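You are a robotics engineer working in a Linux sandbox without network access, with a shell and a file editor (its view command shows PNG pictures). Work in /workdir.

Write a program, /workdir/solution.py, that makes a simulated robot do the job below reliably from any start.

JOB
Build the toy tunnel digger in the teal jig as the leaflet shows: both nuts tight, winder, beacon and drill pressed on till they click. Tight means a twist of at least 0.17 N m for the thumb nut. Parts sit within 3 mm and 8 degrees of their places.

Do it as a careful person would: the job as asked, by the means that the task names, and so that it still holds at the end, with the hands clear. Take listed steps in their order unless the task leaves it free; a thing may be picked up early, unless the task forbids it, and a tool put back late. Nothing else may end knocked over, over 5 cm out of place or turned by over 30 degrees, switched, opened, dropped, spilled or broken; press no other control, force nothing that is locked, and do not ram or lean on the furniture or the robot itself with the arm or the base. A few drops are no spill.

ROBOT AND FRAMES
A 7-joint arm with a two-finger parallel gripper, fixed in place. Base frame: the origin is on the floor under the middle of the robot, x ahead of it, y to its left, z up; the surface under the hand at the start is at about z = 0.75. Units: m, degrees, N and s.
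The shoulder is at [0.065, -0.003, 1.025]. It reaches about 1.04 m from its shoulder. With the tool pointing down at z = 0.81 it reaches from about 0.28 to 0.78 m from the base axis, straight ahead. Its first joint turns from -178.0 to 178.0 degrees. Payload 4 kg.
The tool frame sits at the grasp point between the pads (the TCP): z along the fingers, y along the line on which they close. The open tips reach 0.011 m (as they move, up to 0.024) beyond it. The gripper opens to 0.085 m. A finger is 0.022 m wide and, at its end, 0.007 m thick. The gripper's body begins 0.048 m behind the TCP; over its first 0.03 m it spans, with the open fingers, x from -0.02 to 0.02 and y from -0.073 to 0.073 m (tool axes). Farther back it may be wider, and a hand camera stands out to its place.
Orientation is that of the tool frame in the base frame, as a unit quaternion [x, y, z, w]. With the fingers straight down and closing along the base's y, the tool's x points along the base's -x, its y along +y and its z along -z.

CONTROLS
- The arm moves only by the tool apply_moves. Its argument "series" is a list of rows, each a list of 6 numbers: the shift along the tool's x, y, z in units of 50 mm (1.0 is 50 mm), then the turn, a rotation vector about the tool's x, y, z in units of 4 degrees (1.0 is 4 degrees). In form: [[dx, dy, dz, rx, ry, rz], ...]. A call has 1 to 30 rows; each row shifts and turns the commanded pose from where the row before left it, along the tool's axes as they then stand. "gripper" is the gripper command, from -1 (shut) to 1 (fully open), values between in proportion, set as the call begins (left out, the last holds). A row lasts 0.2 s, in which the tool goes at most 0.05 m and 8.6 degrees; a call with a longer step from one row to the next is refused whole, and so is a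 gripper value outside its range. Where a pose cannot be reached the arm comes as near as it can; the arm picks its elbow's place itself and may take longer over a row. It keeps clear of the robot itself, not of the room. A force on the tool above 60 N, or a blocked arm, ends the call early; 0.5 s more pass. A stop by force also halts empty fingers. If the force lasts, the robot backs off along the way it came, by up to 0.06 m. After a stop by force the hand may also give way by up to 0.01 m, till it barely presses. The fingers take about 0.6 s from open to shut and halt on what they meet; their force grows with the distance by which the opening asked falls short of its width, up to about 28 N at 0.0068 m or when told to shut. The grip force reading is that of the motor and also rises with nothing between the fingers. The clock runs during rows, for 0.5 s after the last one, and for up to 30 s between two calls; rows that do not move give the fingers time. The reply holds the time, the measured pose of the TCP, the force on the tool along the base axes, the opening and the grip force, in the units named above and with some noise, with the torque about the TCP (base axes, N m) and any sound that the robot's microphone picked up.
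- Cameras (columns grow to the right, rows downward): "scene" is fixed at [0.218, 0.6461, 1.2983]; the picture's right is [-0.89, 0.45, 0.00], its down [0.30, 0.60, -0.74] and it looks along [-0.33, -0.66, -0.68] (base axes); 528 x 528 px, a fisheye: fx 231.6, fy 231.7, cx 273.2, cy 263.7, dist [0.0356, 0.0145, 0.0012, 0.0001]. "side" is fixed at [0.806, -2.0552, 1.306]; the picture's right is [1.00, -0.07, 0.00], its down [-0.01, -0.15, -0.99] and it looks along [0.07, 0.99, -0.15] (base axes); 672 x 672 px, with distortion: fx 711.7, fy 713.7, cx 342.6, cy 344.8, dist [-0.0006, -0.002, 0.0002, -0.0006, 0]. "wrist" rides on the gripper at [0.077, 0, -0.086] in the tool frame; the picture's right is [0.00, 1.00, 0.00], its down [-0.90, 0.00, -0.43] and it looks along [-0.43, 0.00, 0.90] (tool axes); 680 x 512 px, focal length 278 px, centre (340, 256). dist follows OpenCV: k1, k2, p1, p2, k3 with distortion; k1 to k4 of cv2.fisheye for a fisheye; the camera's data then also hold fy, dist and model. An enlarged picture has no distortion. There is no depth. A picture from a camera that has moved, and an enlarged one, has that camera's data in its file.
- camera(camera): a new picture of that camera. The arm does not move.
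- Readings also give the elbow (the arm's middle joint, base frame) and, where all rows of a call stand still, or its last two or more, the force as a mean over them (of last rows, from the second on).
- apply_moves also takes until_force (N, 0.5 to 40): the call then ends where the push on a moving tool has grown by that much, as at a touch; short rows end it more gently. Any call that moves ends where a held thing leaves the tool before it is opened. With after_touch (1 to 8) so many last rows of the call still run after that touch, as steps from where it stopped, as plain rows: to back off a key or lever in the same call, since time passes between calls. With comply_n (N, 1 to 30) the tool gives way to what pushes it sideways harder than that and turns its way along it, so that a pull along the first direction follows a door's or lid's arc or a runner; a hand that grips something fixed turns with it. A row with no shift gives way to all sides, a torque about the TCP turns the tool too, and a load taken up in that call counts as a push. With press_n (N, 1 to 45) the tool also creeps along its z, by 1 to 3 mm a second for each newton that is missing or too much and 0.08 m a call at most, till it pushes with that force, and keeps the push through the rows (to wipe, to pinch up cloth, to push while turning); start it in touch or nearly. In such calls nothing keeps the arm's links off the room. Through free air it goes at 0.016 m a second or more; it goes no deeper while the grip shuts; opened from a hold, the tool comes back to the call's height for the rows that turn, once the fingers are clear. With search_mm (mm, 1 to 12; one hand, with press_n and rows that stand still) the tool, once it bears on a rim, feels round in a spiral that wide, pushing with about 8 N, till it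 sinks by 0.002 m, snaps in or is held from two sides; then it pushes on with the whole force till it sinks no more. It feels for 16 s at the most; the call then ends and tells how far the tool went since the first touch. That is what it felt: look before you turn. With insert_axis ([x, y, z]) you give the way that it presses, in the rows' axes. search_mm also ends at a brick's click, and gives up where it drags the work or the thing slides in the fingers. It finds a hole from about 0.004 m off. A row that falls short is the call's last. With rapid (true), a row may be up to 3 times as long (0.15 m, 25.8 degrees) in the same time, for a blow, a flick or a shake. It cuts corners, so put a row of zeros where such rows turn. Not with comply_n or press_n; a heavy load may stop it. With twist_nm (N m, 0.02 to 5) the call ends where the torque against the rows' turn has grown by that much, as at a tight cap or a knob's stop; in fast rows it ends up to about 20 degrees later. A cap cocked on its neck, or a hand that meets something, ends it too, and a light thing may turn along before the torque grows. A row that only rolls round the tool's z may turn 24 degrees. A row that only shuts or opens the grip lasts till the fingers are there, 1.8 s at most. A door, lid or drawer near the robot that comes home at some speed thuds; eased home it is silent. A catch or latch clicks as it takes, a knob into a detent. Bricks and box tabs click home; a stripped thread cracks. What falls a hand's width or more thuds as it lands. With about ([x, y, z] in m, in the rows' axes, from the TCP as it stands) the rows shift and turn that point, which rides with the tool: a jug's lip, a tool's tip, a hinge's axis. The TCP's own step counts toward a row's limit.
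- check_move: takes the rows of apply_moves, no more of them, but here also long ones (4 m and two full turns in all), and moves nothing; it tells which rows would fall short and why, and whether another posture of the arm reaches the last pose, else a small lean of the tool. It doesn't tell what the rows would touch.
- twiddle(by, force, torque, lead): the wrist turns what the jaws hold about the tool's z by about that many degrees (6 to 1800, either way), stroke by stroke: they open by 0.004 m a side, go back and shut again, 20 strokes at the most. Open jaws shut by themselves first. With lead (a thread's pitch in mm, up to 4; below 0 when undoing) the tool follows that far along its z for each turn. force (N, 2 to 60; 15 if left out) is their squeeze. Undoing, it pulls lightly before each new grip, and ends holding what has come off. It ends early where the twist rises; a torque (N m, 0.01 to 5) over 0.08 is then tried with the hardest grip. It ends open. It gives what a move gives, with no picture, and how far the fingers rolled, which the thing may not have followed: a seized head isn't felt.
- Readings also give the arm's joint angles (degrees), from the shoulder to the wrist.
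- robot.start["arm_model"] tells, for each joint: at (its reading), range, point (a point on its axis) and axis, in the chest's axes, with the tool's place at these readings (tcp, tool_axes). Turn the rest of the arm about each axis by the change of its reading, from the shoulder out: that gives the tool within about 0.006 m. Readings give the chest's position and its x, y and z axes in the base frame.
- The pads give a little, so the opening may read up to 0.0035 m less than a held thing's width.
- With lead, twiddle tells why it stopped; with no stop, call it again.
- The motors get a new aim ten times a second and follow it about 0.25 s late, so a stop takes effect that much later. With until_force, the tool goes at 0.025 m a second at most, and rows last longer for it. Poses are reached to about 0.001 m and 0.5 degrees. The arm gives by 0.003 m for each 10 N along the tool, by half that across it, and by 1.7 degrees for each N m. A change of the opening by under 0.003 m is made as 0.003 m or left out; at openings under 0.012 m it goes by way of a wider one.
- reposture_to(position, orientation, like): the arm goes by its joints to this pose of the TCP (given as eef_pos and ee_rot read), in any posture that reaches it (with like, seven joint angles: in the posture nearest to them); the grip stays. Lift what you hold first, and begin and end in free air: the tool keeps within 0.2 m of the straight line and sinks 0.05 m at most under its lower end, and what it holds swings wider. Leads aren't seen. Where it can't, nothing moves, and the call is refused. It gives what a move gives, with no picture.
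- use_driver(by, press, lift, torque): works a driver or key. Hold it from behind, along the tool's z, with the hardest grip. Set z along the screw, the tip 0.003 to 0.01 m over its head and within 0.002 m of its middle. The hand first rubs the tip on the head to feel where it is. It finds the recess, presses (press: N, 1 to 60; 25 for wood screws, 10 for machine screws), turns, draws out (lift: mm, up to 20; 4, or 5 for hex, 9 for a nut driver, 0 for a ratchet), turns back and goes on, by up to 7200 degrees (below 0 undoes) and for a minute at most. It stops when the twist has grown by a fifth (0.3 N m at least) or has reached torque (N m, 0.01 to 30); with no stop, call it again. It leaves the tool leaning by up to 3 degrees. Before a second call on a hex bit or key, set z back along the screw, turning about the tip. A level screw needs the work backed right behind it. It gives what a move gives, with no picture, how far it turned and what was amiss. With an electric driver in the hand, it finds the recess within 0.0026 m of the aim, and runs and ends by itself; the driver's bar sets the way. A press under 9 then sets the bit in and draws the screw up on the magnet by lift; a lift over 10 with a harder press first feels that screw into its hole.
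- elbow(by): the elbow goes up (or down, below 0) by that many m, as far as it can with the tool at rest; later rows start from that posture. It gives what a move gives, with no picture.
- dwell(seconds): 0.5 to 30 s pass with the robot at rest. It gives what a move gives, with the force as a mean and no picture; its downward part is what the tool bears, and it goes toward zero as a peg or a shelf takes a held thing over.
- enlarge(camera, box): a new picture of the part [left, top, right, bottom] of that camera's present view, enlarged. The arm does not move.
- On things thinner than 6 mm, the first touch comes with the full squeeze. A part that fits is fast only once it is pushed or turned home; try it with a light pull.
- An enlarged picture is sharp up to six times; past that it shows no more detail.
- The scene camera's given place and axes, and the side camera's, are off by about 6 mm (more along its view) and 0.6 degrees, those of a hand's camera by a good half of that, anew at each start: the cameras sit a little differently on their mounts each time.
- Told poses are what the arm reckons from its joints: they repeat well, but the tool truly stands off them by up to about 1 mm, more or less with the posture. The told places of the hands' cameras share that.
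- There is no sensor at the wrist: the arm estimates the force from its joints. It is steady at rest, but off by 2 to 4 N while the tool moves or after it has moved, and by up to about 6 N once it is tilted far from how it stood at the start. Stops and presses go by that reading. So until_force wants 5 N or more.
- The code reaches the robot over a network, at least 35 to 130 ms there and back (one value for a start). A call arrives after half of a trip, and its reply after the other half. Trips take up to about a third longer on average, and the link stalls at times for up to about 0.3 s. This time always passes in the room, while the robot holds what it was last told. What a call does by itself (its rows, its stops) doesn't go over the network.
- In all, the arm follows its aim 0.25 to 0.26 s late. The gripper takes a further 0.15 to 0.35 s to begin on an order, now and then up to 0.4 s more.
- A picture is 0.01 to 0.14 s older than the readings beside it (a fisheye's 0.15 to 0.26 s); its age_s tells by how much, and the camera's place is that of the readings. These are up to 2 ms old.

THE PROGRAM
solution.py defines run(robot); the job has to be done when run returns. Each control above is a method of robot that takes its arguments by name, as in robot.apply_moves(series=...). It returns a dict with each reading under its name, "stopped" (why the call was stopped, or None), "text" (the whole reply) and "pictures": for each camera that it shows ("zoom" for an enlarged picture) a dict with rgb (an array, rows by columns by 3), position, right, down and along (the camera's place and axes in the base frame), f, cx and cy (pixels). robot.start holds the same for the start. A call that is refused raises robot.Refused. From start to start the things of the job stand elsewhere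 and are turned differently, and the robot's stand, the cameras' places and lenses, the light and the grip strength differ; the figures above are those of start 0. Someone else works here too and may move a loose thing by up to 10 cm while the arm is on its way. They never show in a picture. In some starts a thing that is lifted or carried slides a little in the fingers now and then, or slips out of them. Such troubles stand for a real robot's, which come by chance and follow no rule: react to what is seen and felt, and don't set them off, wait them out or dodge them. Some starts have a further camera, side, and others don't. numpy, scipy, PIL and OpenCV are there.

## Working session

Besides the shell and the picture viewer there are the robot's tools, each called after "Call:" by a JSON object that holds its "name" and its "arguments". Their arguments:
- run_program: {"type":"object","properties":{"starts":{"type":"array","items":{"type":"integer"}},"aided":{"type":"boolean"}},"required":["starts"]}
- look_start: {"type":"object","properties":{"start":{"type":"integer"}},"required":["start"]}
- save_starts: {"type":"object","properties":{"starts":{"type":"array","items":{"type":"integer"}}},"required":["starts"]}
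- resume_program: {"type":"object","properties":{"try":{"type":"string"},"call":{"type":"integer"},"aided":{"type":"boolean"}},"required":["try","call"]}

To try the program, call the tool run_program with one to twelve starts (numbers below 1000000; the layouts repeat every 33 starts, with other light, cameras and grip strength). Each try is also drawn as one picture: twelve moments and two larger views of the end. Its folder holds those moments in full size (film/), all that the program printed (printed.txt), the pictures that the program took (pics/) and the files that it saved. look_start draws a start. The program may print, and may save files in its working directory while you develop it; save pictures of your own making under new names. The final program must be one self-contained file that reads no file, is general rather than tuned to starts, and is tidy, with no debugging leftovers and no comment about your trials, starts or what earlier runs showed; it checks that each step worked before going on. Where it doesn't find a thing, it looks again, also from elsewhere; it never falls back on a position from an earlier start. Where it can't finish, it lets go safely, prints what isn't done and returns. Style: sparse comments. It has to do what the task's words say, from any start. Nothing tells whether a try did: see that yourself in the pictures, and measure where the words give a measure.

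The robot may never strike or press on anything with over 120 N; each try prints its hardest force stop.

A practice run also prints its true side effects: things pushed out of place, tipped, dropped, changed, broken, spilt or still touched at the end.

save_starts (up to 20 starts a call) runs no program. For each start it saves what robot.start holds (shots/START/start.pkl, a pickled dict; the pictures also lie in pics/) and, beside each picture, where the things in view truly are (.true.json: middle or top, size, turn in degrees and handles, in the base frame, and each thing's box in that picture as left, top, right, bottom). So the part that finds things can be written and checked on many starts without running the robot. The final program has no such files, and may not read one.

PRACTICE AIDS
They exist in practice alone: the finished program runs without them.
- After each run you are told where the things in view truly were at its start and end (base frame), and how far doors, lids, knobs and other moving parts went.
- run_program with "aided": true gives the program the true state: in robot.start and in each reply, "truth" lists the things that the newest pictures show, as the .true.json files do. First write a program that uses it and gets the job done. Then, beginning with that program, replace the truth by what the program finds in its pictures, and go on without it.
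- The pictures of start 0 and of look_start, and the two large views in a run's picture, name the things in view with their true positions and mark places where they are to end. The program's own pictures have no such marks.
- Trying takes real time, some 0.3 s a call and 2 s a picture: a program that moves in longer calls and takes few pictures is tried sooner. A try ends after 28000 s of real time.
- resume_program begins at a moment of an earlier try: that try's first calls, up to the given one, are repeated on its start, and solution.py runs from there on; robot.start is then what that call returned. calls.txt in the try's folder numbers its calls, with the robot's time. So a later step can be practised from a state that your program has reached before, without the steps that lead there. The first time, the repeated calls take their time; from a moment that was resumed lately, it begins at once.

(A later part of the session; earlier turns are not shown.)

```bash
cd /workdir/dev && cat s5_kinds.py s6_plan.py
```

```text
# ---------------------------------------------------------------- kinds of part and ways to hold them

# fitting: what it costs on top to put the part onto the toy with this grip
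Grip = collections.namedtuple('Grip', 'tool width cost fitting')
PITCHES = (0, 12, -12, 24, -24, 36, -36, 48, -48)


def pinch(point, across, z, width, past, cost, fitting):
    """The two tool poses on a part (mm) that come along z and shut along across, with the finger tips past a point."""
    centre = np.array(point) * MM + z * (past * MM - finger_reach(width * MM))
    return [Grip(pose(centre, np.c_[np.cross(y, z), y, z]), width * MM, cost, fitting) for y in (across, -across)]


def pinches(point, across, width, depths, pitches=PITCHES, cost=0.0, fitting=0.0):
    return [g for (k, depth), pitch in itertools.product(enumerate(depths), pitches)
            for g in pinch(point, across, rot(across, pitch) @ -EZ, width, depth - 8 * abs(np.sin(np.radians(pitch))),
                           cost + 0.4 * k + abs(pitch) / 40, fitting + 4 * ramp(abs(pitch), 24, 48))]


def low_pinch(point, across, z, width, stands, cost):
    """A pinch that covers as much round a point as it can while the finger tips stay off the bench."""
    x = np.cross(across, z)
    sides, pasts = np.mgrid[-9:9.1:0.5, 0:6.1:0.5].reshape(2, -1)
    tips = (point + np.outer(sides, x) + np.outer(pasts, z)) * MM
    cover = np.minimum(pasts, 11 - np.abs(sides)) - 0.01 * np.abs(sides)
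    for T in stands:
        if T[2, :3] @ z < -0.45:
            lowest = apply(T, tips)[:, 2] - (11 * abs(T[2, :3] @ x) + (width / 2 + 7) * abs(T[2, :3] @ across)) * MM
            cover[lowest < 1.9 * MM] = -np.inf
    k = cover.argmax()
    return pinch(point + sides[k] * x, across, z, width, pasts[k], cost + 1.5 - cover[k] / 6, np.inf) if cover[k] > 0 else []


def turns(step, axis=EZ, about=(0, 0, 0)):
    return [nudge(np.eye(4), np.r_[0, 0, 0, np.radians(a) * axis], np.array(about) * MM) for a in np.arange(0, 359, step)]


def pinches_round(point, width, depths, **options):
    return [g for a in range(0, 180, 30) for g in pinches(point, rot(EZ, a) @ EY, width, depths, **options)]


def pinches_by_corners(point, diagonal, depths, angles):
    return [g for a in angles for g in pinches(point, rot(EZ, a) @ EY, diagonal * np.cos(np.radians(wrap(a - 45, 90))), depths,
                                               cost=2 + abs(wrap(a - 45, 90)) / 15, fitting=np.inf)]


class Kind:
    """alike: the moves that leave a part as good as it was; period: the turn about z after which it looks the same."""

    def __init__(self, shape, grips, alike=(np.eye(4),), period=360, stand=np.eye(4), count=1, falls=()):
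        self.shape, self.grips, self.alike = shape, grips, np.array(alike)
        self.period, self.stands, self.count = period, [stand], count
        for fall in falls:
            self.add_fall(*fall)

    def resting(self, R):
        return pose(-(self.shape.corners @ R[2]).min() * EZ, R)

    def add_fall(self, axis, by, point, width, before=0):
        """A way in which the part can lie when it has fallen over, with grips to shift it, turn it round or tip it back to before."""
        R = rot(axis, by)
        T, last = self.resting(R), self.resting(rot(axis, before)) if before else self.stands[0]
        self.stands.append(T)
        for pitch in np.sign(-by) * np.array([126, 108, 90, 70, 56, 45, 36]) - before:
            if abs(pitch + by) < 60:
                self.grips += low_pinch(point, axis, rot(axis, pitch) @ -EZ, width, (last, T), 0)
        lengthwise = unit(np.cross(axis, R[2]))
        ends = self.shape.corners @ lengthwise / MM
        middle = point + lengthwise * ((ends.max() + ends.min()) / 2 - point @ lengthwise)
        for pitch in (0, 18, -18, 36, -36) * int(np.ptp(ends) < 70):
            self.grips += low_pinch(middle, lengthwise, rot(lengthwise, pitch) @ -R[2], np.ptp(ends), [T], 2)

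    def period_at(self, T):
        return self.period if T[2, 2] > 0.97 else 360

    def attitudes(self):
        """Turns spread evenly over the ways in which the part can come to lie, and the angle between neighbours."""
        for step in (8, 11, 15, 20):
            k, kept = np.arange(41253 // step ** 2), [self.stands[0][2, :3]]
            z = 1 - (2 * k + 1) / len(k)
            for up in np.c_[np.sqrt(1 - z * z)[:, None] * np.c_[np.cos(2.4 * k), np.sin(2.4 * k)], z]:
                fresh = (self.alike[:, :3, :3] @ up @ np.transpose(kept)).max() < np.cos(np.radians(0.7 * step))
                if fresh and (len(self.stands) > 1 or angle(up, kept[0]) < 36):
                    kept.append(up)
            if len(kept) * 360 / step < 2000 and np.radians(step) * self.shape.radius > 5 * MM:
                break
        return [rot(EZ, yaw) @ turn_onto(up, EZ) for up in kept for yaw in range(0, 360, step)], step


def gear_kind(colour, teeth, r, hub, toppled):
    """A toppled gear is turned a quarter back, from where it tips onto its face by itself."""
    axes = [rot(EZ, share * 360 / teeth) @ EY for share in (0, 0.33, 0.67)]
    falls = [fall for axis in axes
             for fall in ((axis, toppled - 85, (0, 0, 15), 2 * hub), (axis, toppled, (0, 0, 3), 2 * r - 2, toppled - 85))]
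    return Kind(gear_shape(colour, teeth, r, hub), pinches((0, 0, 15), EY, 2 * hub, (6.5,)), turns(360 / teeth), 360 / teeth, falls=falls)


def make_kinds():
    spun, half = turns(15), turns(180)
    along_body = [(x, abs(x) / 40) for x in (0, -15, 15, -40, 40, -70, 70)]
    return {
        'shell': Kind(shell_shape(),
                      [g for x, cost in along_body for g in pinches((x, 0, 17), EY, 56, (9,), cost=cost)]
                      + [g for y in (-18.5, 18.5) for g in pinches_round((19, y, 33), 8, (5.5,), cost=3)]),
        'chassis': Kind(chassis_shape(),
                        [g for x, cost in along_body for g in pinches((x, 0, 22), EY, 56, (8,), cost=cost)]
                        + pinches_round((0, 0, 52), 6, (12,), cost=2.5)),
        'drill': Kind(drill_shape(), pinches((3, 0, 0), EY, 70.1, (2, -3), (0, 9, -9, 18, -18)), turns(60, EX),
                      stand=pose((0, 0, 33.23 * MM), rot(EY, 18.62) @ rot(EX, 30))),
        'axle': Kind(axle_shape(),
                     pinches((0, 37.3, 22), EY, 12.4, (4,), (0,)) + pinches((0, 37.3, 0), EX, 53.8, (7,), cost=1.5, fitting=np.inf)
                     + pinches((0, 0, 0), EX, 6, (7,), cost=1, fitting=np.inf),
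                     [A @ B for A in half for B in turns(10, EY)], 180, pose((0, 0, 26.9 * MM)), 2, [(EX, 90, (0, 37.3, 0), 53.8)]),
        'cab': Kind(cab_shape(), pinches((0, 0, 14), EY, 44, (8,)) + pinches_by_corners((0, 0, 14), 62.2, (8,), (33, 45, 57)),
                    turns(90), 90, falls=[(EY, 90, (0, 0, 14), 44), (EY, 162.5, (0, 0, 10), 44, 90)]),
        'shaft': Kind(shaft_shape(),
                      pinches((42, 0, 0), EY, 14, (6,), PITCHES[:5]) + pinches((-46, 0, 0), EY, 22, (5,), PITCHES[:5], cost=0.6),
                      turns(10, EX), stand=pose((0, 0, 22 * MM)), falls=[(EY, 0.9, (42, 0, 0), 14)]),
        'red gear': gear_kind('red', 18, 19.1, 7, 123),
        'blue gear': gear_kind('blue', 14, 15.7, 6.2, 115.5),
        'seat': Kind(seat_shape(), pinches((0, 0, 12), EY, 24, (4.5,)) + pinches((0, 0, 12), EX, 24, (4.5,), cost=0.3)
                     + pinches_by_corners((0, 0, 12), 32.7, (4.5,), (30, 45, 60, 120, 135, 150)),
                     falls=[(axis, by, (0, 0, 11), 24) for axis in (EX, EY) for by in (90, -90)] + [(EY, 138.4, (0, 0, 5), 24, 90)]),
        'nut': Kind(nut_shape(), pinches((0, 0, 10), EY, 24.8, (5,)), spun, 0, count=2,
                    falls=[(EY, 90, (0, 0, 12), 24.8), (EY, 180, (0, 0, 2), 24.8, 90)]),
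        'beacon': Kind(beacon_shape(), pinches((0, 0, 9), EY, 18, (6,)), spun, 0, falls=[(EY, 90, (0, 0, 13), 18)]),
        'pipe': Kind(pipe_shape(), pinches((0, 0, 36), EY, 14, (11, 3)), spun, 0, count=2, falls=[(EY, 92, (0, 0, 26), 14)]),
        'motor': Kind(motor_shape(), pinches((0, 0, 38), EY, 32, (6,)) + pinches((0, 0, 38), EX, 36, (6,), cost=0.2), half, 180,
                      falls=[(EY, 90, (0, 0, 26), 32), (EX, 90, (0, 0, 26), 36)]),
        'winder': Kind(winder_shape(), pinches((0, 0, 26), EY, 4.8, (8,)) + pinches((0, 0, 26), EX, 29.8, (7,), cost=1),
                       half, 180, falls=[(EX, 99.3, (0, 1.5, 27), 29.8)]),
    }


class Thing:
    def __init__(self, name, shape, T, kind=None):
        self.name, self.shape, self.pose, self.kind = name, shape, T, kind


def bodies(things):
    return [(t.shape, t.pose) for t in things]


def nearby(pairs, point, distance):
    return [(shape, T) for shape, T in pairs if np.linalg.norm(np.clip(point, *shape.bounds(T)) - point) < distance]


def pinpoint(views, shape, period, starts, spread, known, keep=4):
    """Searches the level round each start, through all turns about the upright; returns scored poses, best first."""
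    step = max(1.5 * MM, shape.radius / 14)
    turn = np.degrees(1.6 * step / shape.radius)
    rough, found = [], []
    for T in starts:
        shown, others = seeing(views, shape, T, 4), nearby(known, T[:3, 3], 0.15)
        if shown:
            poses = turned(shape, T, np.arange(0, period or 1, turn))
            rough += [(*r, shown, others) for r in best_of(shown[:1], shape, poses, grid(spread, step), 0.7 * step, others, 3)]
    for _, T, shown, others in sorted(rough, key=lambda r: -r[0])[:keep]:
        finer = turned(shape, T, np.arange(-2, 3) * turn / 3 if period else [0])
        _, T = best_of(shown[:2], shape, finer, grid(step, step / 3), 0.3 * step, others)[0]
        T = fit(shown, shape, T, (5, 5, 0.6, 0, 0, 10 if period else 0), others, reaches=(step / MM / 2 + 0.7, 1.2, 0.8))
        score, count = agreement(shown, shape, T, others)
        if clearance(shape, T, others) > -2.5 * MM:
            whole = max(view.inside(view.project(apply(T, shape.corners))).mean() for view in shown)
            found.append((score * count / (count + 10) * min(1, 0.3 + whole), T))
    return sorted(found, key=lambda f: -f[0])


def discover(views, kind, stand, area, known):
    """Scored poses at which a part of this kind seems to stand apart from all that is known."""
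    shape = kind.shape
    middle = apply(stand, shape.middle)
    spots = likely_spots(views, shape, area, middle[2], known, 16 if shape.solids[0].colour in PLAIN else 6)
    return pinpoint(views, shape, kind.period_at(stand), [shifted(stand, p - middle) for p in spots], np.clip(0.8 * shape.radius, 0.014, 0.055), known, 10)


def resting_on(shape, T, others):
    """Whether a part touches something without being sunk in it; pegs in its holes don't count."""
    pts = apply(T, shape.probes)
    depths = np.min([other.depth(apply(inv(place), pts)) for other, place in others], 0)
    return np.percentile(depths, 4) > -2 * MM and clearance(shape, T, others) < 3 * MM


def polish(views, shape, T, step, turn, others, bench, grades=(0.5, 0.25)):
    """Refines a rough pose in all six ways; returns it with its score if the part could rest there."""
    for fine in grades:
        poses = [nudge(T, np.r_[0, 0, 0, np.radians(a)], apply(T, shape.middle)) for a in grid(fine * turn, fine * turn, np.eye(3))]
        _, T = best_of(views, shape, poses, grid(2 * fine * step, fine * step, np.eye(3)), fine * step, most=120)[0]
    T = fit(views, shape, T, (4, 4, 4, 8, 8, 8), others, reaches=(step / MM / 2 + 1, 1.8, 1.3, 0.9, 0.6))
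    score, count = agreement(views, shape, T, others)
    return [(score * count / (count + 10), T)] if resting_on(shape, T, [*others, bench]) else []


def rummage(views, kind, point, spread, known, bench):
    """Searches round a point for a part that lies anyhow on or against other things; returns scored poses, best first."""
    shape, (attitudes, turn) = kind.shape, kind.attitudes()
    others, step = nearby(known, point, spread + 2 * shape.radius), max(2 * MM, 0.4 * np.radians(turn) * shape.radius)
    views = [view.apart_from(others) for view in views]
    lens, top = views[0].cam[:3, 3], max([other.bounds(T)[1][2] for other, T in others], default=BENCH)
    rough = []
    for z in np.arange(BENCH + 0.022, top + 0.03, 0.04):
        centre = point + (lens - point) * (z - point[2]) / (lens[2] - point[2])
        poses = [pose(centre - R @ shape.middle, R) for R in attitudes]
        for score, T in best_of(views[:1], shape, poses, grid(spread, step), 0.7 * step, keep=600, most=100):
            middle = apply(T, shape.middle)
            turned_back = np.radians(rotvec(turn_onto(centre - lens, middle - lens)))
            rough.append((score, unit(middle - lens), nudge(T, np.r_[0, 0, 0, turned_back], middle)))
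    rays, ranged = [], []
    for _, ray, T in sorted(rough, key=lambda r: -r[0]):
        if len(rays) < 120 and sum(angle(ray, other) < 1.5 for other in rays) < 30:
            rays.append(ray)
            ranged += best_of(views, shape, [T], grid(0.03, step, [ray]), 0.7 * step)
    found = []
    for _, T in sorted(ranged, key=lambda r: -r[0])[:14]:
        if sum(gap(T, other)[0] < 2 * step for _, other in found) < 5:
            found += polish(views, shape, T, step, turn, others, bench)
    return sorted(found, key=lambda f: -f[0])


# ---------------------------------------------------------------- planning

HOVER = 0.05
ROOMY = 0.008
Stance = collections.namedtuple('Stance', 'cost turn opening')
Plan = collections.namedtuple('Plan', 'cost grip pick place target')
NO_PLAN = Plan(np.inf, None, None, None, None)


class Site:
    """A pose of a part and the best way for the hand to hold it there with each grip; exit is the way out of a fitting."""

    def __init__(self, kind, T, obstacles, bench, exit=None):
        self.kind, self.pose, self.bench, self.exit = kind, T, bench, exit
        self.obstacles = nearby(obstacles, T[:3, 3], 0.45)
        self.tools = T @ kind.alike @ np.array([g.tool for g in kind.grips])[:, None]
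        self.strains = strain(self.tools)
        if exit is not None:
            self.strains[np.linalg.norm(wrist_of(self.tools) + exit - SHOULDER, axis=-1) > FULL_REACH + 0.008] += 6
        self.stance = functools.cache(self.find_stance)

    def crowding(self, T, width, opening):
        back = -HOVER * T[:3, 2] if self.exit is None else self.exit
        shut, wide = hand_shape(width), hand_shape(opening)
        if clearance(shut, T, [self.bench], 1.5 * MM) < 1.5 * MM or clearance(wide, T, [(self.kind.shape, self.pose)], MM) < MM:
            return np.inf
        least = clearance(shut, T, self.obstacles, ROOMY)
        for share in (0, 0.3, 0.65, 1):
            least = clearance(wide, shifted(T, share * back), self.obstacles, least)
            if least < 0.1 * MM:
                return np.inf
        return 3 * (1 - least / ROOMY) ** 2 + 5 * ramp(least, 1.1 * MM, 0)

    def find_stance(self, i):
        width, best = self.kind.grips[i].width, Stance(np.inf, None, None)
        for k in np.argsort(self.strains[i]):
            for spare, extra in ((14 * MM, 0), (6.5 * MM, 0.6)) if self.exit is None else ((6 * MM, 0),):
                cost, opening = self.strains[i, k] + extra, min(width + spare, 0.085)
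                if cost < best.cost - 0.1:
                    cost += self.crowding(self.tools[i, k], width, opening)
                    if cost < best.cost:
                        best = Stance(cost, self.kind.alike[k], opening)
        return best

    def has_grip(self, most):
        return any(self.stance(i).cost < most for i in np.argsort(self.strains.min(1)))


def first_move(sites):
    """The first move in the cheapest chain that takes a part from the first site to the last, by way of any of the others."""
    grips, goal = sites[0].kind.grips, len(sites) - 1
    own = np.array([g.cost + 2 for g in grips])
    costs = np.array([site.strains.min(1) for site in sites])
    fitting = np.zeros_like(costs)
    if sites[goal].exit is not None:
        fitting[goal] = [g.fitting for g in grips]
    while True:
        to_go = np.r_[np.full(goal, np.inf), 0]
        for _ in range(4):
            onward = costs + fitting + to_go[:, None]
            totals = costs + own + onward.min(0)
            to_go = np.r_[totals.min(1)[:goal], 0]
        if to_go[0] == np.inf:
            return NO_PLAN
        chain = [(0, totals[0].argmin())]
        while len(chain) < 8 and (site := onward[:, chain[-1][1]].argmin()) != goal:
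            chain += [(site, chain[-1][1]), (site, totals[site].argmin())]
        chain.append((goal, chain[-1][1]))
        # Costs start as hopes; a site is searched for clashes only once the best chain runs through it.
        for site, grip in [chain[0], *chain[:0:-1]]:
            if costs[site, grip] != sites[site].stance(grip).cost:
                costs[site, grip] = sites[site].stance(grip).cost
                break
        else:
            target, grip = sites[chain[1][0]], chain[1][1]
            return Plan(to_go[0], grips[grip], sites[0].stance(grip), target.stance(grip), target)


def free_spots(kind, stand, area, obstacles, near, period):
    """Poses in which a part could rest on the bench, apart from other things and handy for the arm."""
    (frame, lo, hi), cell, found = area, 0.004, []
    size = np.int32((hi - lo) / cell)
    free = np.pad(np.ones(size[::-1] - 4, np.uint8), 2)
    for shape, T in obstacles:
        for solid in shape.solids:
            cv2.fillConvexPoly(free, cv2.convexHull(np.int32((apply(inv(frame) @ T, solid.pts)[:, :2] - lo) / cell)), 0)
    room = cv2.distanceTransform(free, cv2.DIST_L2, 5) * cell
    cells = np.mgrid[:size[0]:3, :size[1]:3].reshape(2, -1).T
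    pts = apply(frame, np.c_[lo + (cells + 0.5) * cell, np.zeros(len(cells))])
    handy = 2 * np.abs(np.linalg.norm((pts - SHOULDER)[:, :2], axis=1) - 0.52) + 0.5 * np.linalg.norm(pts - near, axis=1)
    centred = shifted(stand, -apply(stand, kind.shape.middle) * [1, 1, 0])
    for yaw in np.arange(0, period or 1, 30):
        outline = np.unique(np.rint(apply(flat(0, 0, 0, yaw) @ centred, kind.shape.probes)[:, :2] / cell).astype(int), axis=0)
        at = (cells[:, None] + outline).clip(0, size - 1)
        least = room[at[..., 1], at[..., 0]].min(1)
        costs = np.where(least > 0.014, handy + ramp(least, 0.045, 0.01), np.inf)
        for _ in range(3):
            if np.isfinite(costs.min()):
                found.append(flat(*pts[costs.argmin()], yaw_of(frame) + yaw) @ centred)
                costs[np.linalg.norm(pts - found[-1][:3, 3], axis=1) < 0.08] = np.inf
    return found


def route(start, target, load, obstacles, aside, step):
    """A path that stays as low as the obstacles allow; load holds (shape, pose in the tool frame) pairs."""
    def lift(T, margin):
        for height in np.arange(0, 0.32, 0.012):
            up = within_reach(shifted(T, height * EZ))
            if all(clearance(shape, up @ at, obstacles, margin) >= margin for shape, at in load):
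                return height
        return np.inf

    best, least = None, np.inf
    for (margin, cost), corners in itertools.product(((0.016, 0), (0.006, 0.2)), ([start, target], [start, *aside, target])):
        if cost + sum(gap(*pair)[0] for pair in zip(corners, corners[1:])) < least - 0.15:
            ways = (swing(corners, step, 8, upright) for upright in (0, 0.4, 0.8))
            path = next((way for way in ways if passable([within_reach(T) for T in way[1:-1]] or [target])), None)
            if path is None:
                continue
            lifts = np.array([0, *[lift(T, margin) for T in path], 0])
            lifts = np.max([lifts[:-2], lifts[1:-1], lifts[2:]], 0)
            if np.isfinite(lifts).all():
                path = [start, *[within_reach(shifted(T, h * EZ)) for T, h in zip(path, lifts)], target]
                cost += sum(gap(*pair)[0] for pair in zip(path, path[1:]))
                if cost < least:
                    best, least = path, cost
    return best and [T for a, b in zip(best, best[1:]) if max(gap(a, b)) > 1e-4 for T in line(a, b, 1.1 * step, 8.4)]
```

```bash
cd /workdir/dev && cat s7_bench.py tail.py
```

```text
# ---------------------------------------------------------------- seeing and handling things on the bench

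class Trouble(Exception):
    """A step went wrong in a way that another try may mend."""


class Blocked(Trouble):
    """The hand can't get at a part."""

    def __init__(self, thing):
        super().__init__(f'no grip on the {thing.name}')
        self.thing = thing


class Lost(Exception):
    """The job can't go on."""


class Workplace:
    def __init__(self, robot):
        self.arm, self.kinds = Arm(robot), make_kinds()
        self.things, self.walls = [], []
        self.jig = self.area = self.held = self.held_width = self.grip = self.opening = None
        self.bench = block((-1.5, 1.5), (-1.5, 1.5), (-0.05, 0)), flat(0, 0, BENCH)
        self.clutter = block((-1.5, 1.5), (-1.5, 1.5), (0, 0.07)), flat(0, 0, BENCH)

    def known(self, *without):
        return bodies(t for t in self.things if t not in without)

    def site(self, thing, T, exit=None):
        return Site(thing.kind, T, self.known(thing) + self.walls, self.bench, exit)

    def travel(self, target):
        arm = self.arm
        load = [(hand_shape(arm.width), np.eye(4))] + ([(self.held.shape, inv(self.grip))] if self.held else [])
        obstacles = [(bulk(shape), T) for shape, T in self.known(self.held)] + self.walls + [self.bench if self.held else self.clutter]
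        frame = self.jig.pose if self.jig else np.eye(4)
        for _ in range(3):
            aside = [shifted(T, -frame[:3, 1] * max(apply(inv(frame), T[:3, 3])[1] + 0.07, 0)) for T in (arm.aim, target)]
            path = route(arm.aim, target, load, obstacles, aside, 0.025 if self.held else 0.04)
            if path is None:
                raise Trouble('no free way')
            if arm.glide(path):
                return
            log('glide stopped', arm.reply['stopped'], gap(arm.tool, target), arm.reply['joint angles'], arm.sounds)  #D
            if self.held:
                self.mind_hold()
            if arm.reply['stopped'] and 'left the tool' not in arm.reply['stopped']:
                break
        raise Trouble('the arm was stopped on its way')

    def gaze(self, point, distance, lean=10, spin=0, side=0):
        """Points the camera at a place; tells whether the arm could."""
        obstacles = self.known() + self.walls + [self.bench]
        for more in (0, 8, -8, 16, -16, 25, -25, 35):
            T = self.arm.facing(point, distance, lean + more, spin, side)
            if np.isfinite(strain(T)) and clearance(hand_shape(self.arm.width), T, obstacles) >= 0.02:
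                with contextlib.suppress(Trouble):
                    self.travel(T)
                    return True
        return False

    def patch(self, u, v, height=0.0):
        return self.arm.photo(apply(self.jig.pose, box(u, v, (0, height))), 0.005)

    def find_jig(self):
        arm, shape = self.arm, jig_shape()
        ahead = azimuth(arm.tool[:3, 3])
        for side in (0, 40, -40):
            point = SHOULDER * [1, 1, 0] + rot(EZ, ahead + side) @ [0.6, 0, BENCH]
            if not self.gaze(point, 0.5, 20):
                continue
            view = arm.photo()
            pixels = view.smooth(2.0).reshape(-1, 3)
            white = np.median(pixels[pixels.min(1) > np.percentile(pixels.min(1), 75)], 0)
            arm.white = 255 * white / white.max()
            area = flat(*point), np.full(2, -0.5), np.full(2, 0.5)
            starts = [flat(*p[:2], BENCH, azimuth(p) - 90 + a) for p in likely_spots([view], shape, area, 0.025, [], 3)
                      for a in range(-60, 61, 5)]
            for _, T in best_of([view], shape, starts, grid(0.03, 0.005), 0.005):
                T = fit([view], shape, T, (30, 30, 5, 0, 0, 10), reaches=(6, 4, 3, 2))
                log('jig', T[:3, 3], yaw_of(T), agreement([view], shape, T))  #D
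                if agreement([view], shape, T)[0] > 0.25:
                    self.jig = Thing('jig', shape, T)
                    self.things += [self.jig, Thing('leaflet', leaflet_shape(), T @ flat(0, 0.085, 0))]
                    return
        raise Trouble('the jig was not found')

    def sweep(self):
        """Enlarged pictures that cover the bench."""
        views = []
        for u in (0.38, 0.03, -0.28):
            if self.gaze(apply(self.jig.pose, (u, 0.01, 0)), 0.5):
                views += [self.patch((u - 0.185, u + 0.185), (v - 0.1, v + 0.1)) for v in (-0.15, 0.02, 0.19)]
        return views

    def measure_up(self):
        """Calibrates the camera on the jig, then finds the leaflet, the bench's edges and the parts."""
        jig, leaflet = self.things
        views = self.sweep()
        stands = [seeing(views, jig.shape, jig.pose, 1)]
        for spin, aside, distance in ((90, 0, 0.27), (0, -0.13, 0.24), (0, 0.13, 0.24), (-90, 0, 0.27)):
            if self.gaze(apply(jig.pose, (aside, 0, 0.03)), distance, 0, spin):
                stands.append([self.patch((0, u), (-0.055, 0.055), 0.03) for u in (-0.115, 0.115)])
        for _ in range(2):
            frame = jig.pose = calibrate(self.arm, stands, jig.shape, jig.pose)
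        log('mount', (self.arm.mount - TOLD_MOUNT)[:3, 3] / MM, rotvec(self.arm.mount[:3, :3] @ TOLD_MOUNT[:3, :3].T), [round(agreement(v, jig.shape, frame)[0], 2) for v in stands], 'jig', frame[:3, 3], yaw_of(frame))  #D

        starts = [frame @ flat(0, 0.09, 0, a) for a in range(-8, 9, 2)]
        shifts = grid(0.1, 0.005, (frame[:3, 0], 0.4 * frame[:3, 1]))
        score, T = best_of(views, leaflet.shape, starts, shifts, 0.004, bodies([jig]))[0]
        leaflet.pose = fit(views, leaflet.shape, T, (20, 20, 1, 0, 0, 4), bodies([jig]), reaches=(6, 4, 3, 2, 1.5))
        left, front, back = [bench_edge(views, frame, outward, span, self.known())
                             for outward, span in ((-EX, (-0.25, 0.15)), (-EY, (-0.3, 0.4)), (EY, (-0.55, 0.35)))]
        log('leaflet', score, (inv(frame) @ leaflet.pose)[:3, 3], yaw_of(inv(frame) @ leaflet.pose), 'edges', left, front, back)  #D
        self.area = frame, np.array([-left, -front]), np.array([0.7, back])
        self.walls = [(block((-left - 0.5, -left - 0.1), (-1, 1), (0, 1)), frame),
                      (block((-1, 1), (back + 0.03, back + 0.5), (0, 1)), frame)]

        self.take_stock(views)

    def take_stock(self, views):
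        doubtful = []
        for name, kind in self.kinds.items():
            found = discover(views, kind, kind.stands[0], self.area, self.known())
            for _ in range(kind.count):
                found = [f for f in found if clearance(kind.shape, f[1], self.known()) > -2.5 * MM]
                log('found', name, [round(f[0], 2) for f in found[:2]], found and (inv(self.jig.pose) @ found[0][1])[:2, 3])  #D
                score, T = found[0] if found else (0, self.jig.pose)
                thing = Thing(name, kind.shape, T, kind)
                (self.things if score > 0.2 else doubtful).append(thing)
        for thing in doubtful:
            self.things.append(thing)
            self.search(thing)
        shaft = next(t for t in self.things if t.name == 'shaft')
        self.things.append(Thing('rest', rest_shape(), flat(*shaft.pose[:2, 3], BENCH, yaw_of(shaft.pose))))

    def inspect(self, thing):
        """Measures a standing part from close by; tells whether it is there."""
        shape, others = thing.shape, nearby(self.known(thing), thing.pose[:3, 3], 0.2)
        views = [self.arm.photo(apply(thing.pose, shape.corners), 0.015)]
        period, fits = thing.kind.period_at(thing.pose), []
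        for k, start in enumerate(turned(shape, thing.pose, np.arange(0, period or 1, 90))):
            T = settle(views, shape, start, 8 * MM, min(np.degrees(5 * MM / shape.radius), period / 2), others)
            score, count = agreement(views, shape, T, others)
            fits.append((score * (0.93 if k else 1), count, T))
        score, count, T = max(fits, key=lambda f: f[0])
        log('inspect', thing.name, [round(f[0], 2) for f in fits], count, 'moved', (T - thing.pose)[:3, 3] / MM, gap(T, thing.pose)[1])  #D
        shot(views[0], [(shape, T)], others, 'inspect ' + thing.name)  #D
        if score < 0.3 or count < 20:
            return False
        thing.pose = T
        return True

    def study(self, thing, point, spread):
        """Works out from close pictures how a part lies round a point; tells whether it is there."""
        kind, shape, views, known = thing.kind, thing.shape, [], self.known()
        half = spread + min(shape.radius, 0.08)
        for lean, side in ((0, 0), (10, 28), (10, -28), (35, 0)):
            if len(views) < 3 and self.gaze(point, 0.19 + half, lean, 0, side):
                views.append(self.arm.photo(point + grid(half, half, (EX, EY, 0.5 * EZ))))
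        starts = [shifted(stand, np.r_[(point - apply(stand, shape.middle))[:2], BENCH]) for stand in kind.stands]
        found = [f for T in starts for f in pinpoint(views, shape, kind.period_at(T), [T], spread, known)]
        others = nearby(known, point, half)
        for score, T in sorted(found, key=lambda f: -f[0])[:5]:
            if score < 0.55:
                found += [(0.88 * s, S) for s, S in polish(views, shape, T, 2 * MM, 12, others, self.bench, (1, 0.5, 0.25))]
        if views and others and all(score < 0.55 for score, _ in found):
            found += [(0.88 * score, T) for score, T in rummage(views, kind, point, spread, known, self.bench)]
        score, T = max(found, key=lambda f: f[0], default=(0, None))
        log('study', thing.name, len(views), spread, sorted([round(f[0], 2) for f in found])[::-1][:12], T is not None and (angle(T[:3, 2], EZ), apply(inv(self.jig.pose) @ T, shape.middle)))  #D
        [shot(v, [(shape, T)] if score else [], nearby(known, point, 0.1), 'study ' + thing.name, k) for k, v in enumerate(views)]  #D
        if score > 0.3:
            thing.pose = T
        return score > 0.3

    def leads(self, thing):
        """Places (point, spread) where a missing part may be: round its last place, on the toy, then all over the bench."""
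        kind, centre = thing.kind, np.r_[apply(thing.pose, thing.shape.middle)[:2], BENCH]
        area = self.area[0], self.area[1] - [0.08, 0], self.area[2]

        def shown(views, most):
            found = sorted([f for stand in kind.stands for f in discover(views, kind, stand, area, self.known())], key=lambda f: -f[0])
            log('search', thing.name, len(views), [(round(f[0], 2), (f[1][:3, 3] - centre) / MM) for f in found[:3]])  #D
            return [(apply(T, kind.shape.middle), max(0.012, 0.4 * kind.shape.radius))
                    for score, T in found[:most] if score > max(0.07, 0.45 * found[0][0])]
        for spin in (0, 70):
            if self.gaze(centre, 0.36, 0, spin):
                corners = apply(flat(*centre, yaw_of(self.arm.tool)), box((-0.11, 0.11), (-0.14, 0.14), (0, 0)))
                yield from shown([self.arm.photo(corners)], 4)
            if nearby(self.known(), centre + 0.02 * EZ, 0.07):
                yield centre + 0.035 * EZ, 0.07
        yield from shown(self.sweep(), 8)
        for u in (-0.07, 0.07):
            yield apply(self.jig.pose, (u, 0, 0.05)), 0.07

    def search(self, thing):
        tried = []
        self.things.remove(thing)
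        try:
            for point, spread in self.leads(thing):
                if not any(np.linalg.norm(point - p) < 0.012 and spread <= s for p, s in tried):
                    tried.append((point, spread))
                    if self.study(thing, point, spread):
                        return
        finally:
            self.things.append(thing)
        raise Lost(f'the {thing.name} was not found')

    def spots(self, thing, obstacles=()):
        """Sites on free parts of the bench for a part: upright, lying as it does now, or halfway back from upside down."""
        kind, T, obstacles = thing.kind, thing.pose, [*self.known(thing), *obstacles]
        leans = [angle(kind.alike[:, :3, :3] @ S[2, :3], T[2, :3]).min() for S in kind.stands]
        stands = [S for S, lean in zip(kind.stands[1:], leans[1:]) if lean < (95 if leans[0] > 110 else 50)]
        stands += kind.stands[:thing.name != 'shaft']
        return [self.site(thing, spot) for S in stands for spot in free_spots(kind, S, self.area, obstacles, T[:3, 3], kind.period_at(S))]

    def plan(self, thing, goal):
        """A way to take a part to the goal site, or else to a place on the bench from which it can be taken further."""
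        source = self.site(thing, thing.pose)
        plan = first_move([source, goal])
        if plan.cost > 6:
            plan = first_move([source, *self.spots(thing), goal])
        if not plan.grip:
            raise Blocked(thing)
        return plan

    def pick(self, thing, goal):
        """Takes a part off the bench; returns the plan by which it is held."""
        arm = self.arm
        for _ in range(5):
            plan = self.plan(thing, goal)
            grip = plan.pick.turn @ plan.grip.tool
            log('plan', thing.name, plan.cost, plan.grip.cost, plan.pick.cost, plan.place.cost, plan.target is goal, 'tilt', angle((thing.pose @ grip)[:3, 2], -EZ), 'roll', posture(thing.pose @ grip).roll)  #D
            before = thing.pose
            self.travel(within_reach(before @ grip @ flat(0, 0, -HOVER)))
            arm.open_to(plan.pick.opening)
            if not self.inspect(thing):
                self.search(thing)
            elif np.all(np.less(gap(before @ grip, thing.pose @ grip), (4 * MM, 5))):
                break
        else:
            raise Trouble(f'the {thing.name} would not keep still')
        T = thing.pose @ grip
        arm.steer(T @ flat(0, 0, -0.02), T, 0.004)
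        if gap(T, arm.tool)[0] < 3 * MM and self.seize(thing, plan.grip.width):
            offset = apply(inv(T), arm.tool[:3, 3]) * [1, 0, 1]
            self.grip, self.opening = plan.place.turn @ plan.grip.tool @ pose(offset), plan.place.opening
            arm.run(line(arm.aim, within_reach(shifted(arm.aim, 0.02 * EZ)), 0.007))
            self.mind_hold()
            return plan
        log('not gripped', gap(T, arm.tool), arm.width)  #D
        thing.kind.grips = [g._replace(cost=g.cost + 1.5) if g is plan.grip else g for g in thing.kind.grips]
        arm.open_to(plan.pick.opening)
        arm.run(line(arm.aim, within_reach(T @ flat(0, 0, -HOVER)), 0.02))
        raise Trouble(f'the {thing.name} was not gripped')

    def seize(self, thing, width):
        self.arm.open_to(0)
        self.arm.emptied = False
        if max(width - 4 * MM, 0.6 * width) < self.arm.width < width + 3 * MM:
            self.held, self.held_width = thing, self.arm.width
        return self.held is not None

    def holding(self):
        return self.held is not None and self.arm.width > 0.5 * self.held_width and not self.arm.emptied

    def mind_hold(self):
        if not self.holding():
            raise Trouble(f'the {self.held.name} slipped out')

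    def check_hold(self, view):
        """Measures how the held part sits in the fingers: as it was gripped, sunk and swung by its weight, slid or twisted.
        Tells whether it could be made out."""
        arm, shape, tool = self.arm, self.held.shape, self.arm.tool
        self.mind_hold()
        expected, closing, centre = tool @ inv(self.grip), tool[:3, 1], tool[:3, 3]
        others, down = nearby(self.known(self.held), centre, 0.15), unit(closing * closing[2] - EZ)
        axes, ray = np.c_[np.cross(closing, down), closing, down], unit(centre - view.cam[:3, 3])
        swung = [nudge(expected, np.r_[0, 0, 0, np.radians(a) * closing], centre) for a in np.arange(-30, 31, 2.0)]
        sunk = best_of([view], shape, swung, grid(0.008, 0.001, [down]) + 0.007 * down, 0.6 * MM, others)[0][1]
        slid = best_of([view], shape, [shifted(T, z * down) for T in swung for z in (0, 0.006)],
                       grid(0.01, 0.001, (axes[:, 0], 0.2 * closing)), 0.6 * MM, others)[0][1]
        found = []
        for start, slack, odds in ((expected, (0.7, 0.5, 0.05, 1, 1, 1), 1), (sunk, (0.1, 0.5, 3, 1.5, 4, 1.5), 0.88),
                                   (slid, (3, 0.5, 3, 1.5, 4, 1.5), 0.78)):
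            T = fit([view], shape, start, slack, others, axes, about=centre)
            # One picture tells little about depth, so a small error of it must not count against a pose.
            score = max(agreement([view], shape, shifted(T, s * MM * ray), others)[0] for s in np.linspace(-2.4, 2.4, 5))
            aside, _, lower = (apply(T @ inv(expected), centre) - centre) @ axes
            odds = min(odds, 0.6 if lower < -1.2 * MM else 0.78 if abs(aside) > 1.6 * MM else 1)
            found.append((score * odds / (1 + (gap(T, expected)[1] / 45) ** 2), T))
        if all(score < 0.3 for score, _ in found):
            turns = itertools.product(range(-21, 22, 3), range(-60, 61, 6), (-8, -4, 0, 4, 8))
            poses = [nudge(expected, np.r_[0, 0, 0, axes @ np.radians(a)], centre) for a in turns]
            shifts = grid(0.012, 0.0015, (axes[:, 0], down)) + 0.006 * down
            for _, T in best_of([view], shape, poses, shifts, 1.3 * MM, keep=6, most=100):
                T = fit([view], shape, T, (3, 2, 3, 4, 4, 4), others, axes, about=centre)
                found.append((0.7 * agreement([view], shape, T, others)[0], T))
        score, T = max(found, key=lambda f: f[0])
        log('hold', *sum([[s, (inv(tool) @ X @ self.grip)[:3, 3] / MM, round(rotvec((inv(tool) @ X @ self.grip)[:3, :3])[1], 1), '|'] for s, X in found[:3]], []), 'w', arm.width / MM, 'SLID' * (T is not found[0][1]), *([score, rotvec((inv(tool) @ T @ self.grip)[:3, :3])] if len(found) > 3 else []))  #D
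        len(found) > 3 and shot(view, [(shape, T)], others, 'twisted', 't')  #D
        if score > 0.12:
            self.grip, self.held.pose = inv(T) @ tool, T
        return score > 0.2

    def let_go(self, exit):
        arm = self.arm
        self.held.pose, self.held = arm.tool @ inv(self.grip), None
        arm.run([arm.tool], rest=1)
        arm.open_to(self.opening)
        arm.run(line(arm.aim, within_reach(shifted(arm.aim, exit)), 0.012), rest=1)

    def set_down(self, T):
        arm, thing = self.arm, self.held
        self.travel(within_reach(shifted(T @ self.grip, 0.025 * EZ)))
        before = self.grip
        self.check_hold(arm.photo(apply(arm.tool @ inv(self.grip), thing.shape.corners), 0.015))
        obstacles = self.known(thing) + self.walls + [self.bench]
        if not (workable(T @ self.grip) and clearance(hand_shape(self.opening), T @ self.grip, obstacles) > 0):
            T = T @ before @ inv(self.grip)
            T = shifted(T, (BENCH - apply(T, thing.shape.corners)[:, 2].min()) * EZ)
        arm.feel(shifted(T @ self.grip, 0.008 * EZ), 0.005) and arm.feel(shifted(T @ self.grip, -2 * MM * EZ))
        self.let_go(0.04 * EZ)
        thing.pose = T

    def bring(self, thing, goal):
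        """Takes hold of a part so that it can go to the goal site, setting it down for a new grip where need be."""
        for _ in range(5):
            plan = self.pick(thing, goal)
            if plan.target is goal:
                return
            self.set_down(plan.target.pose)
        raise Trouble(f'no good grip on the {thing.name}')

    def resting_place(self):
        """Where the held part can be put on the bench: in one of its stands if the hand can do that, else as it hangs."""
        thing, tool = self.held, self.arm.tool
        thing.pose = tool @ inv(self.grip)
        hanging = thing.kind.resting(turn_onto(thing.pose[2, :3], EZ))
        obstacles = self.known(thing) + self.walls + [self.bench]
        for places in ([site.pose @ S for site in self.spots(thing) for S in thing.kind.alike],
                       free_spots(thing.kind, hanging, self.area, self.known(thing), tool[:3, 3], period=360)):
            for T in sorted(places, key=lambda T: strain(T @ self.grip) + 2 * gap(T, tool)[0]):
                if np.isfinite(strain(T @ self.grip)) and clearance(hand_shape(self.opening), T @ self.grip, obstacles) > 0.5 * MM:
                    return T
        raise Lost(f'there is no room to put the {thing.name} down')

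    def catch(self):
        """After a slip the fingers may have shut on a thinner end of the part; then it counts as held by that."""
        arm = self.arm
        arm.open_to(0)
        if arm.width > 2 * MM:
            T, tips = arm.tool @ inv(self.grip), apply(arm.tool, finger_reach(arm.width) * EZ)
            sunk = max(self.held.shape.bounds(T)[1][2] - tips[2] - 8 * MM, 0)
            self.grip, self.held_width, arm.emptied = inv(shifted(T, -sunk * EZ)) @ arm.tool, arm.width, False
            log('CAUGHT', arm.width, sunk)  #D

    def recover(self):
        """Empties the hand: a held part goes back onto the bench, a lost one is looked for."""
        thing, arm = self.held, self.arm
        if thing and not self.holding():
            self.catch()
        if self.holding():
            self.set_down(self.resting_place())
        elif thing:
            log('DROPPED', thing.name, apply(inv(self.jig.pose), arm.tool[:3, 3]), arm.sounds)  #D
            self.held, thing.pose = None, arm.tool @ inv(self.grip)
            thing.pose = flat(*thing.pose[:2, 3], BENCH) @ thing.kind.stands[0]
            self.search(thing)


# ================= development only
import pickle, time, os, traceback
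np.set_printoptions(precision=2, suppress=True, linewidth=200)
CALLS = [0]; SHOTS = [0]; T0 = time.time()
def log(*a):
    f = lambda x: ('%.2f' % x if abs(x) > 0.9 or x == 0 else '%.3g' % x) if isinstance(x, (float, np.floating)) else '(' + ' '.join(map(f, x)) + ')' if isinstance(x, (tuple, list, np.ndarray)) else str(x)
    g = lambda x: np.round(x, 1 if np.abs(x).max() > 1 else 3) if isinstance(x, np.ndarray) and x.size else x
    with open('log.txt', 'a') as o: print(CALLS[0], *[f(g(x)) for x in a], file=o)
def shot(view, items, others, text, k=''):
    im = (255 * (view.rgb / 255) ** 0.7).astype('u1').copy()
    for i, (shape, T) in enumerate(items):
        for p in view.edges(shape, T, [o for j, o in enumerate(items) if j != i] + list(others), most=900)[1]:
            cv2.circle(im, tuple(np.round(p * 16).astype(int)), 14, (255, 0, 255), -1, cv2.LINE_AA, 4)
    im = im[::-1, ::-1].copy(); cv2.putText(im, f'{CALLS[0]} {text}', (4, 24), 0, 0.8, (255, 0, 0), 2)
    cv2.imwrite(f'v{CALLS[0]:04d}{k}.jpg', im[..., ::-1])
    w = WORLD[0]
    pickle.dump(dict(view=dict(tool=view.tool, f=view.f, centre=view.centre, width=view.width, rgb=view.rgb.astype('u1')), text=text, state=state_of(w)), open(f'v{CALLS[0]:04d}{k}.pkl', 'wb'))
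WORLD = [None]
def extra(r): return ' | '.join(r['text'].split('chest axes')[1].split('\n')[1:])
class Counted:
    def __init__(s, robot): s._r = robot; s.start = robot.start; s.Refused = robot.Refused
    def __getattr__(s, name):
        def call(**k):
            r = getattr(s._r, name)(**k); CALLS[0] += 1
            with open('replies.txt', 'a') as o: print(CALLS[0], name, {a: (len(b) if a == 'series' else b) for a, b in k.items()}, {a: b for a, b in r.items() if a not in ('pictures', 'truth', 'text', 'chest axes', 'chest position')}, repr(r.get('text')), file=o)
            return r
        return call
def state_of(w):
    return dict(mount=w.arm.mount, white=w.arm.white, aim=w.arm.aim, tool=w.arm.tool, area=w.area, things=[(t.name, t.pose) for t in w.things], fitted=[w.things.index(t) for t in w.fitted], calls=CALLS[0],
                held=w.held and w.things.index(w.held), held_width=w.held_width, grip=w.grip, opening=w.opening, pic={k: v for k, v in w.arm.robot.start['pictures']['wrist'].items()} if False else None)
def restore(w, s):
    w.arm.mount, w.arm.white, w.arm.aim, w.area, CALLS[0] = s['mount'], s['white'], s['aim'], s['area'], s['calls']
    fixed = dict(jig=jig_shape, leaflet=leaflet_shape, rest=rest_shape)
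    w.things = [Thing(n, fixed[n](), T) if n in fixed else Thing(n, w.kinds[n].shape, T, w.kinds[n]) for n, T in s['things']]
    w.jig = w.things[0]; w.fitted = [w.things[i] for i in s['fitted']]
    w.held, w.grip, w.opening = s['held'] and w.things[s['held']], s['grip'], s['opening']
    frame, lo, hi = w.area
    w.walls = [(block((lo[0] - 0.5, lo[0] - 0.1), (-1, 1), (0, 1)), frame), (block((-1, 1), (hi[1] + 0.03, hi[1] + 0.5), (0, 1)), frame)]
def run(robot):
    w = WORLD[0] = Builder(Counted(robot))
    try:
        if RESUME:
            restore(w, pickle.load(open(RESUME, 'rb')))
            w.arm.robot.start = dict(w.arm.robot.start, pictures=dict(wrist=dict(rgb=np.zeros((512, 680, 3)), **pickle.load(open(os.path.dirname(RESUME) + '/cam.pkl', 'rb')))))
        else:
            w.find_jig(); w.measure_up()
        pickle.dump({k: w.arm.robot.start['pictures']['wrist'][k] for k in ('f', 'cx', 'cy')}, open('cam.pkl', 'wb'))
        if not w.fitted:
            pickle.dump(state_of(w), open('state_.pkl', 'wb')); w.persist(w.make_room)
        for k in range(len(w.fitted), UNTIL):
            pickle.dump(state_of(w), open(f'state{k}.pkl', 'wb'))
            log('=== step', k, STEPS[k].name, 'clock', w.arm.reply['clock'], 'real', time.time() - T0)
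            w.persist(w.install, STEPS[k])
        pickle.dump(state_of(w), open(f'state{UNTIL}.pkl', 'wb'))
    except Exception:
        log(traceback.format_exc()); print(traceback.format_exc()[-120:])
```

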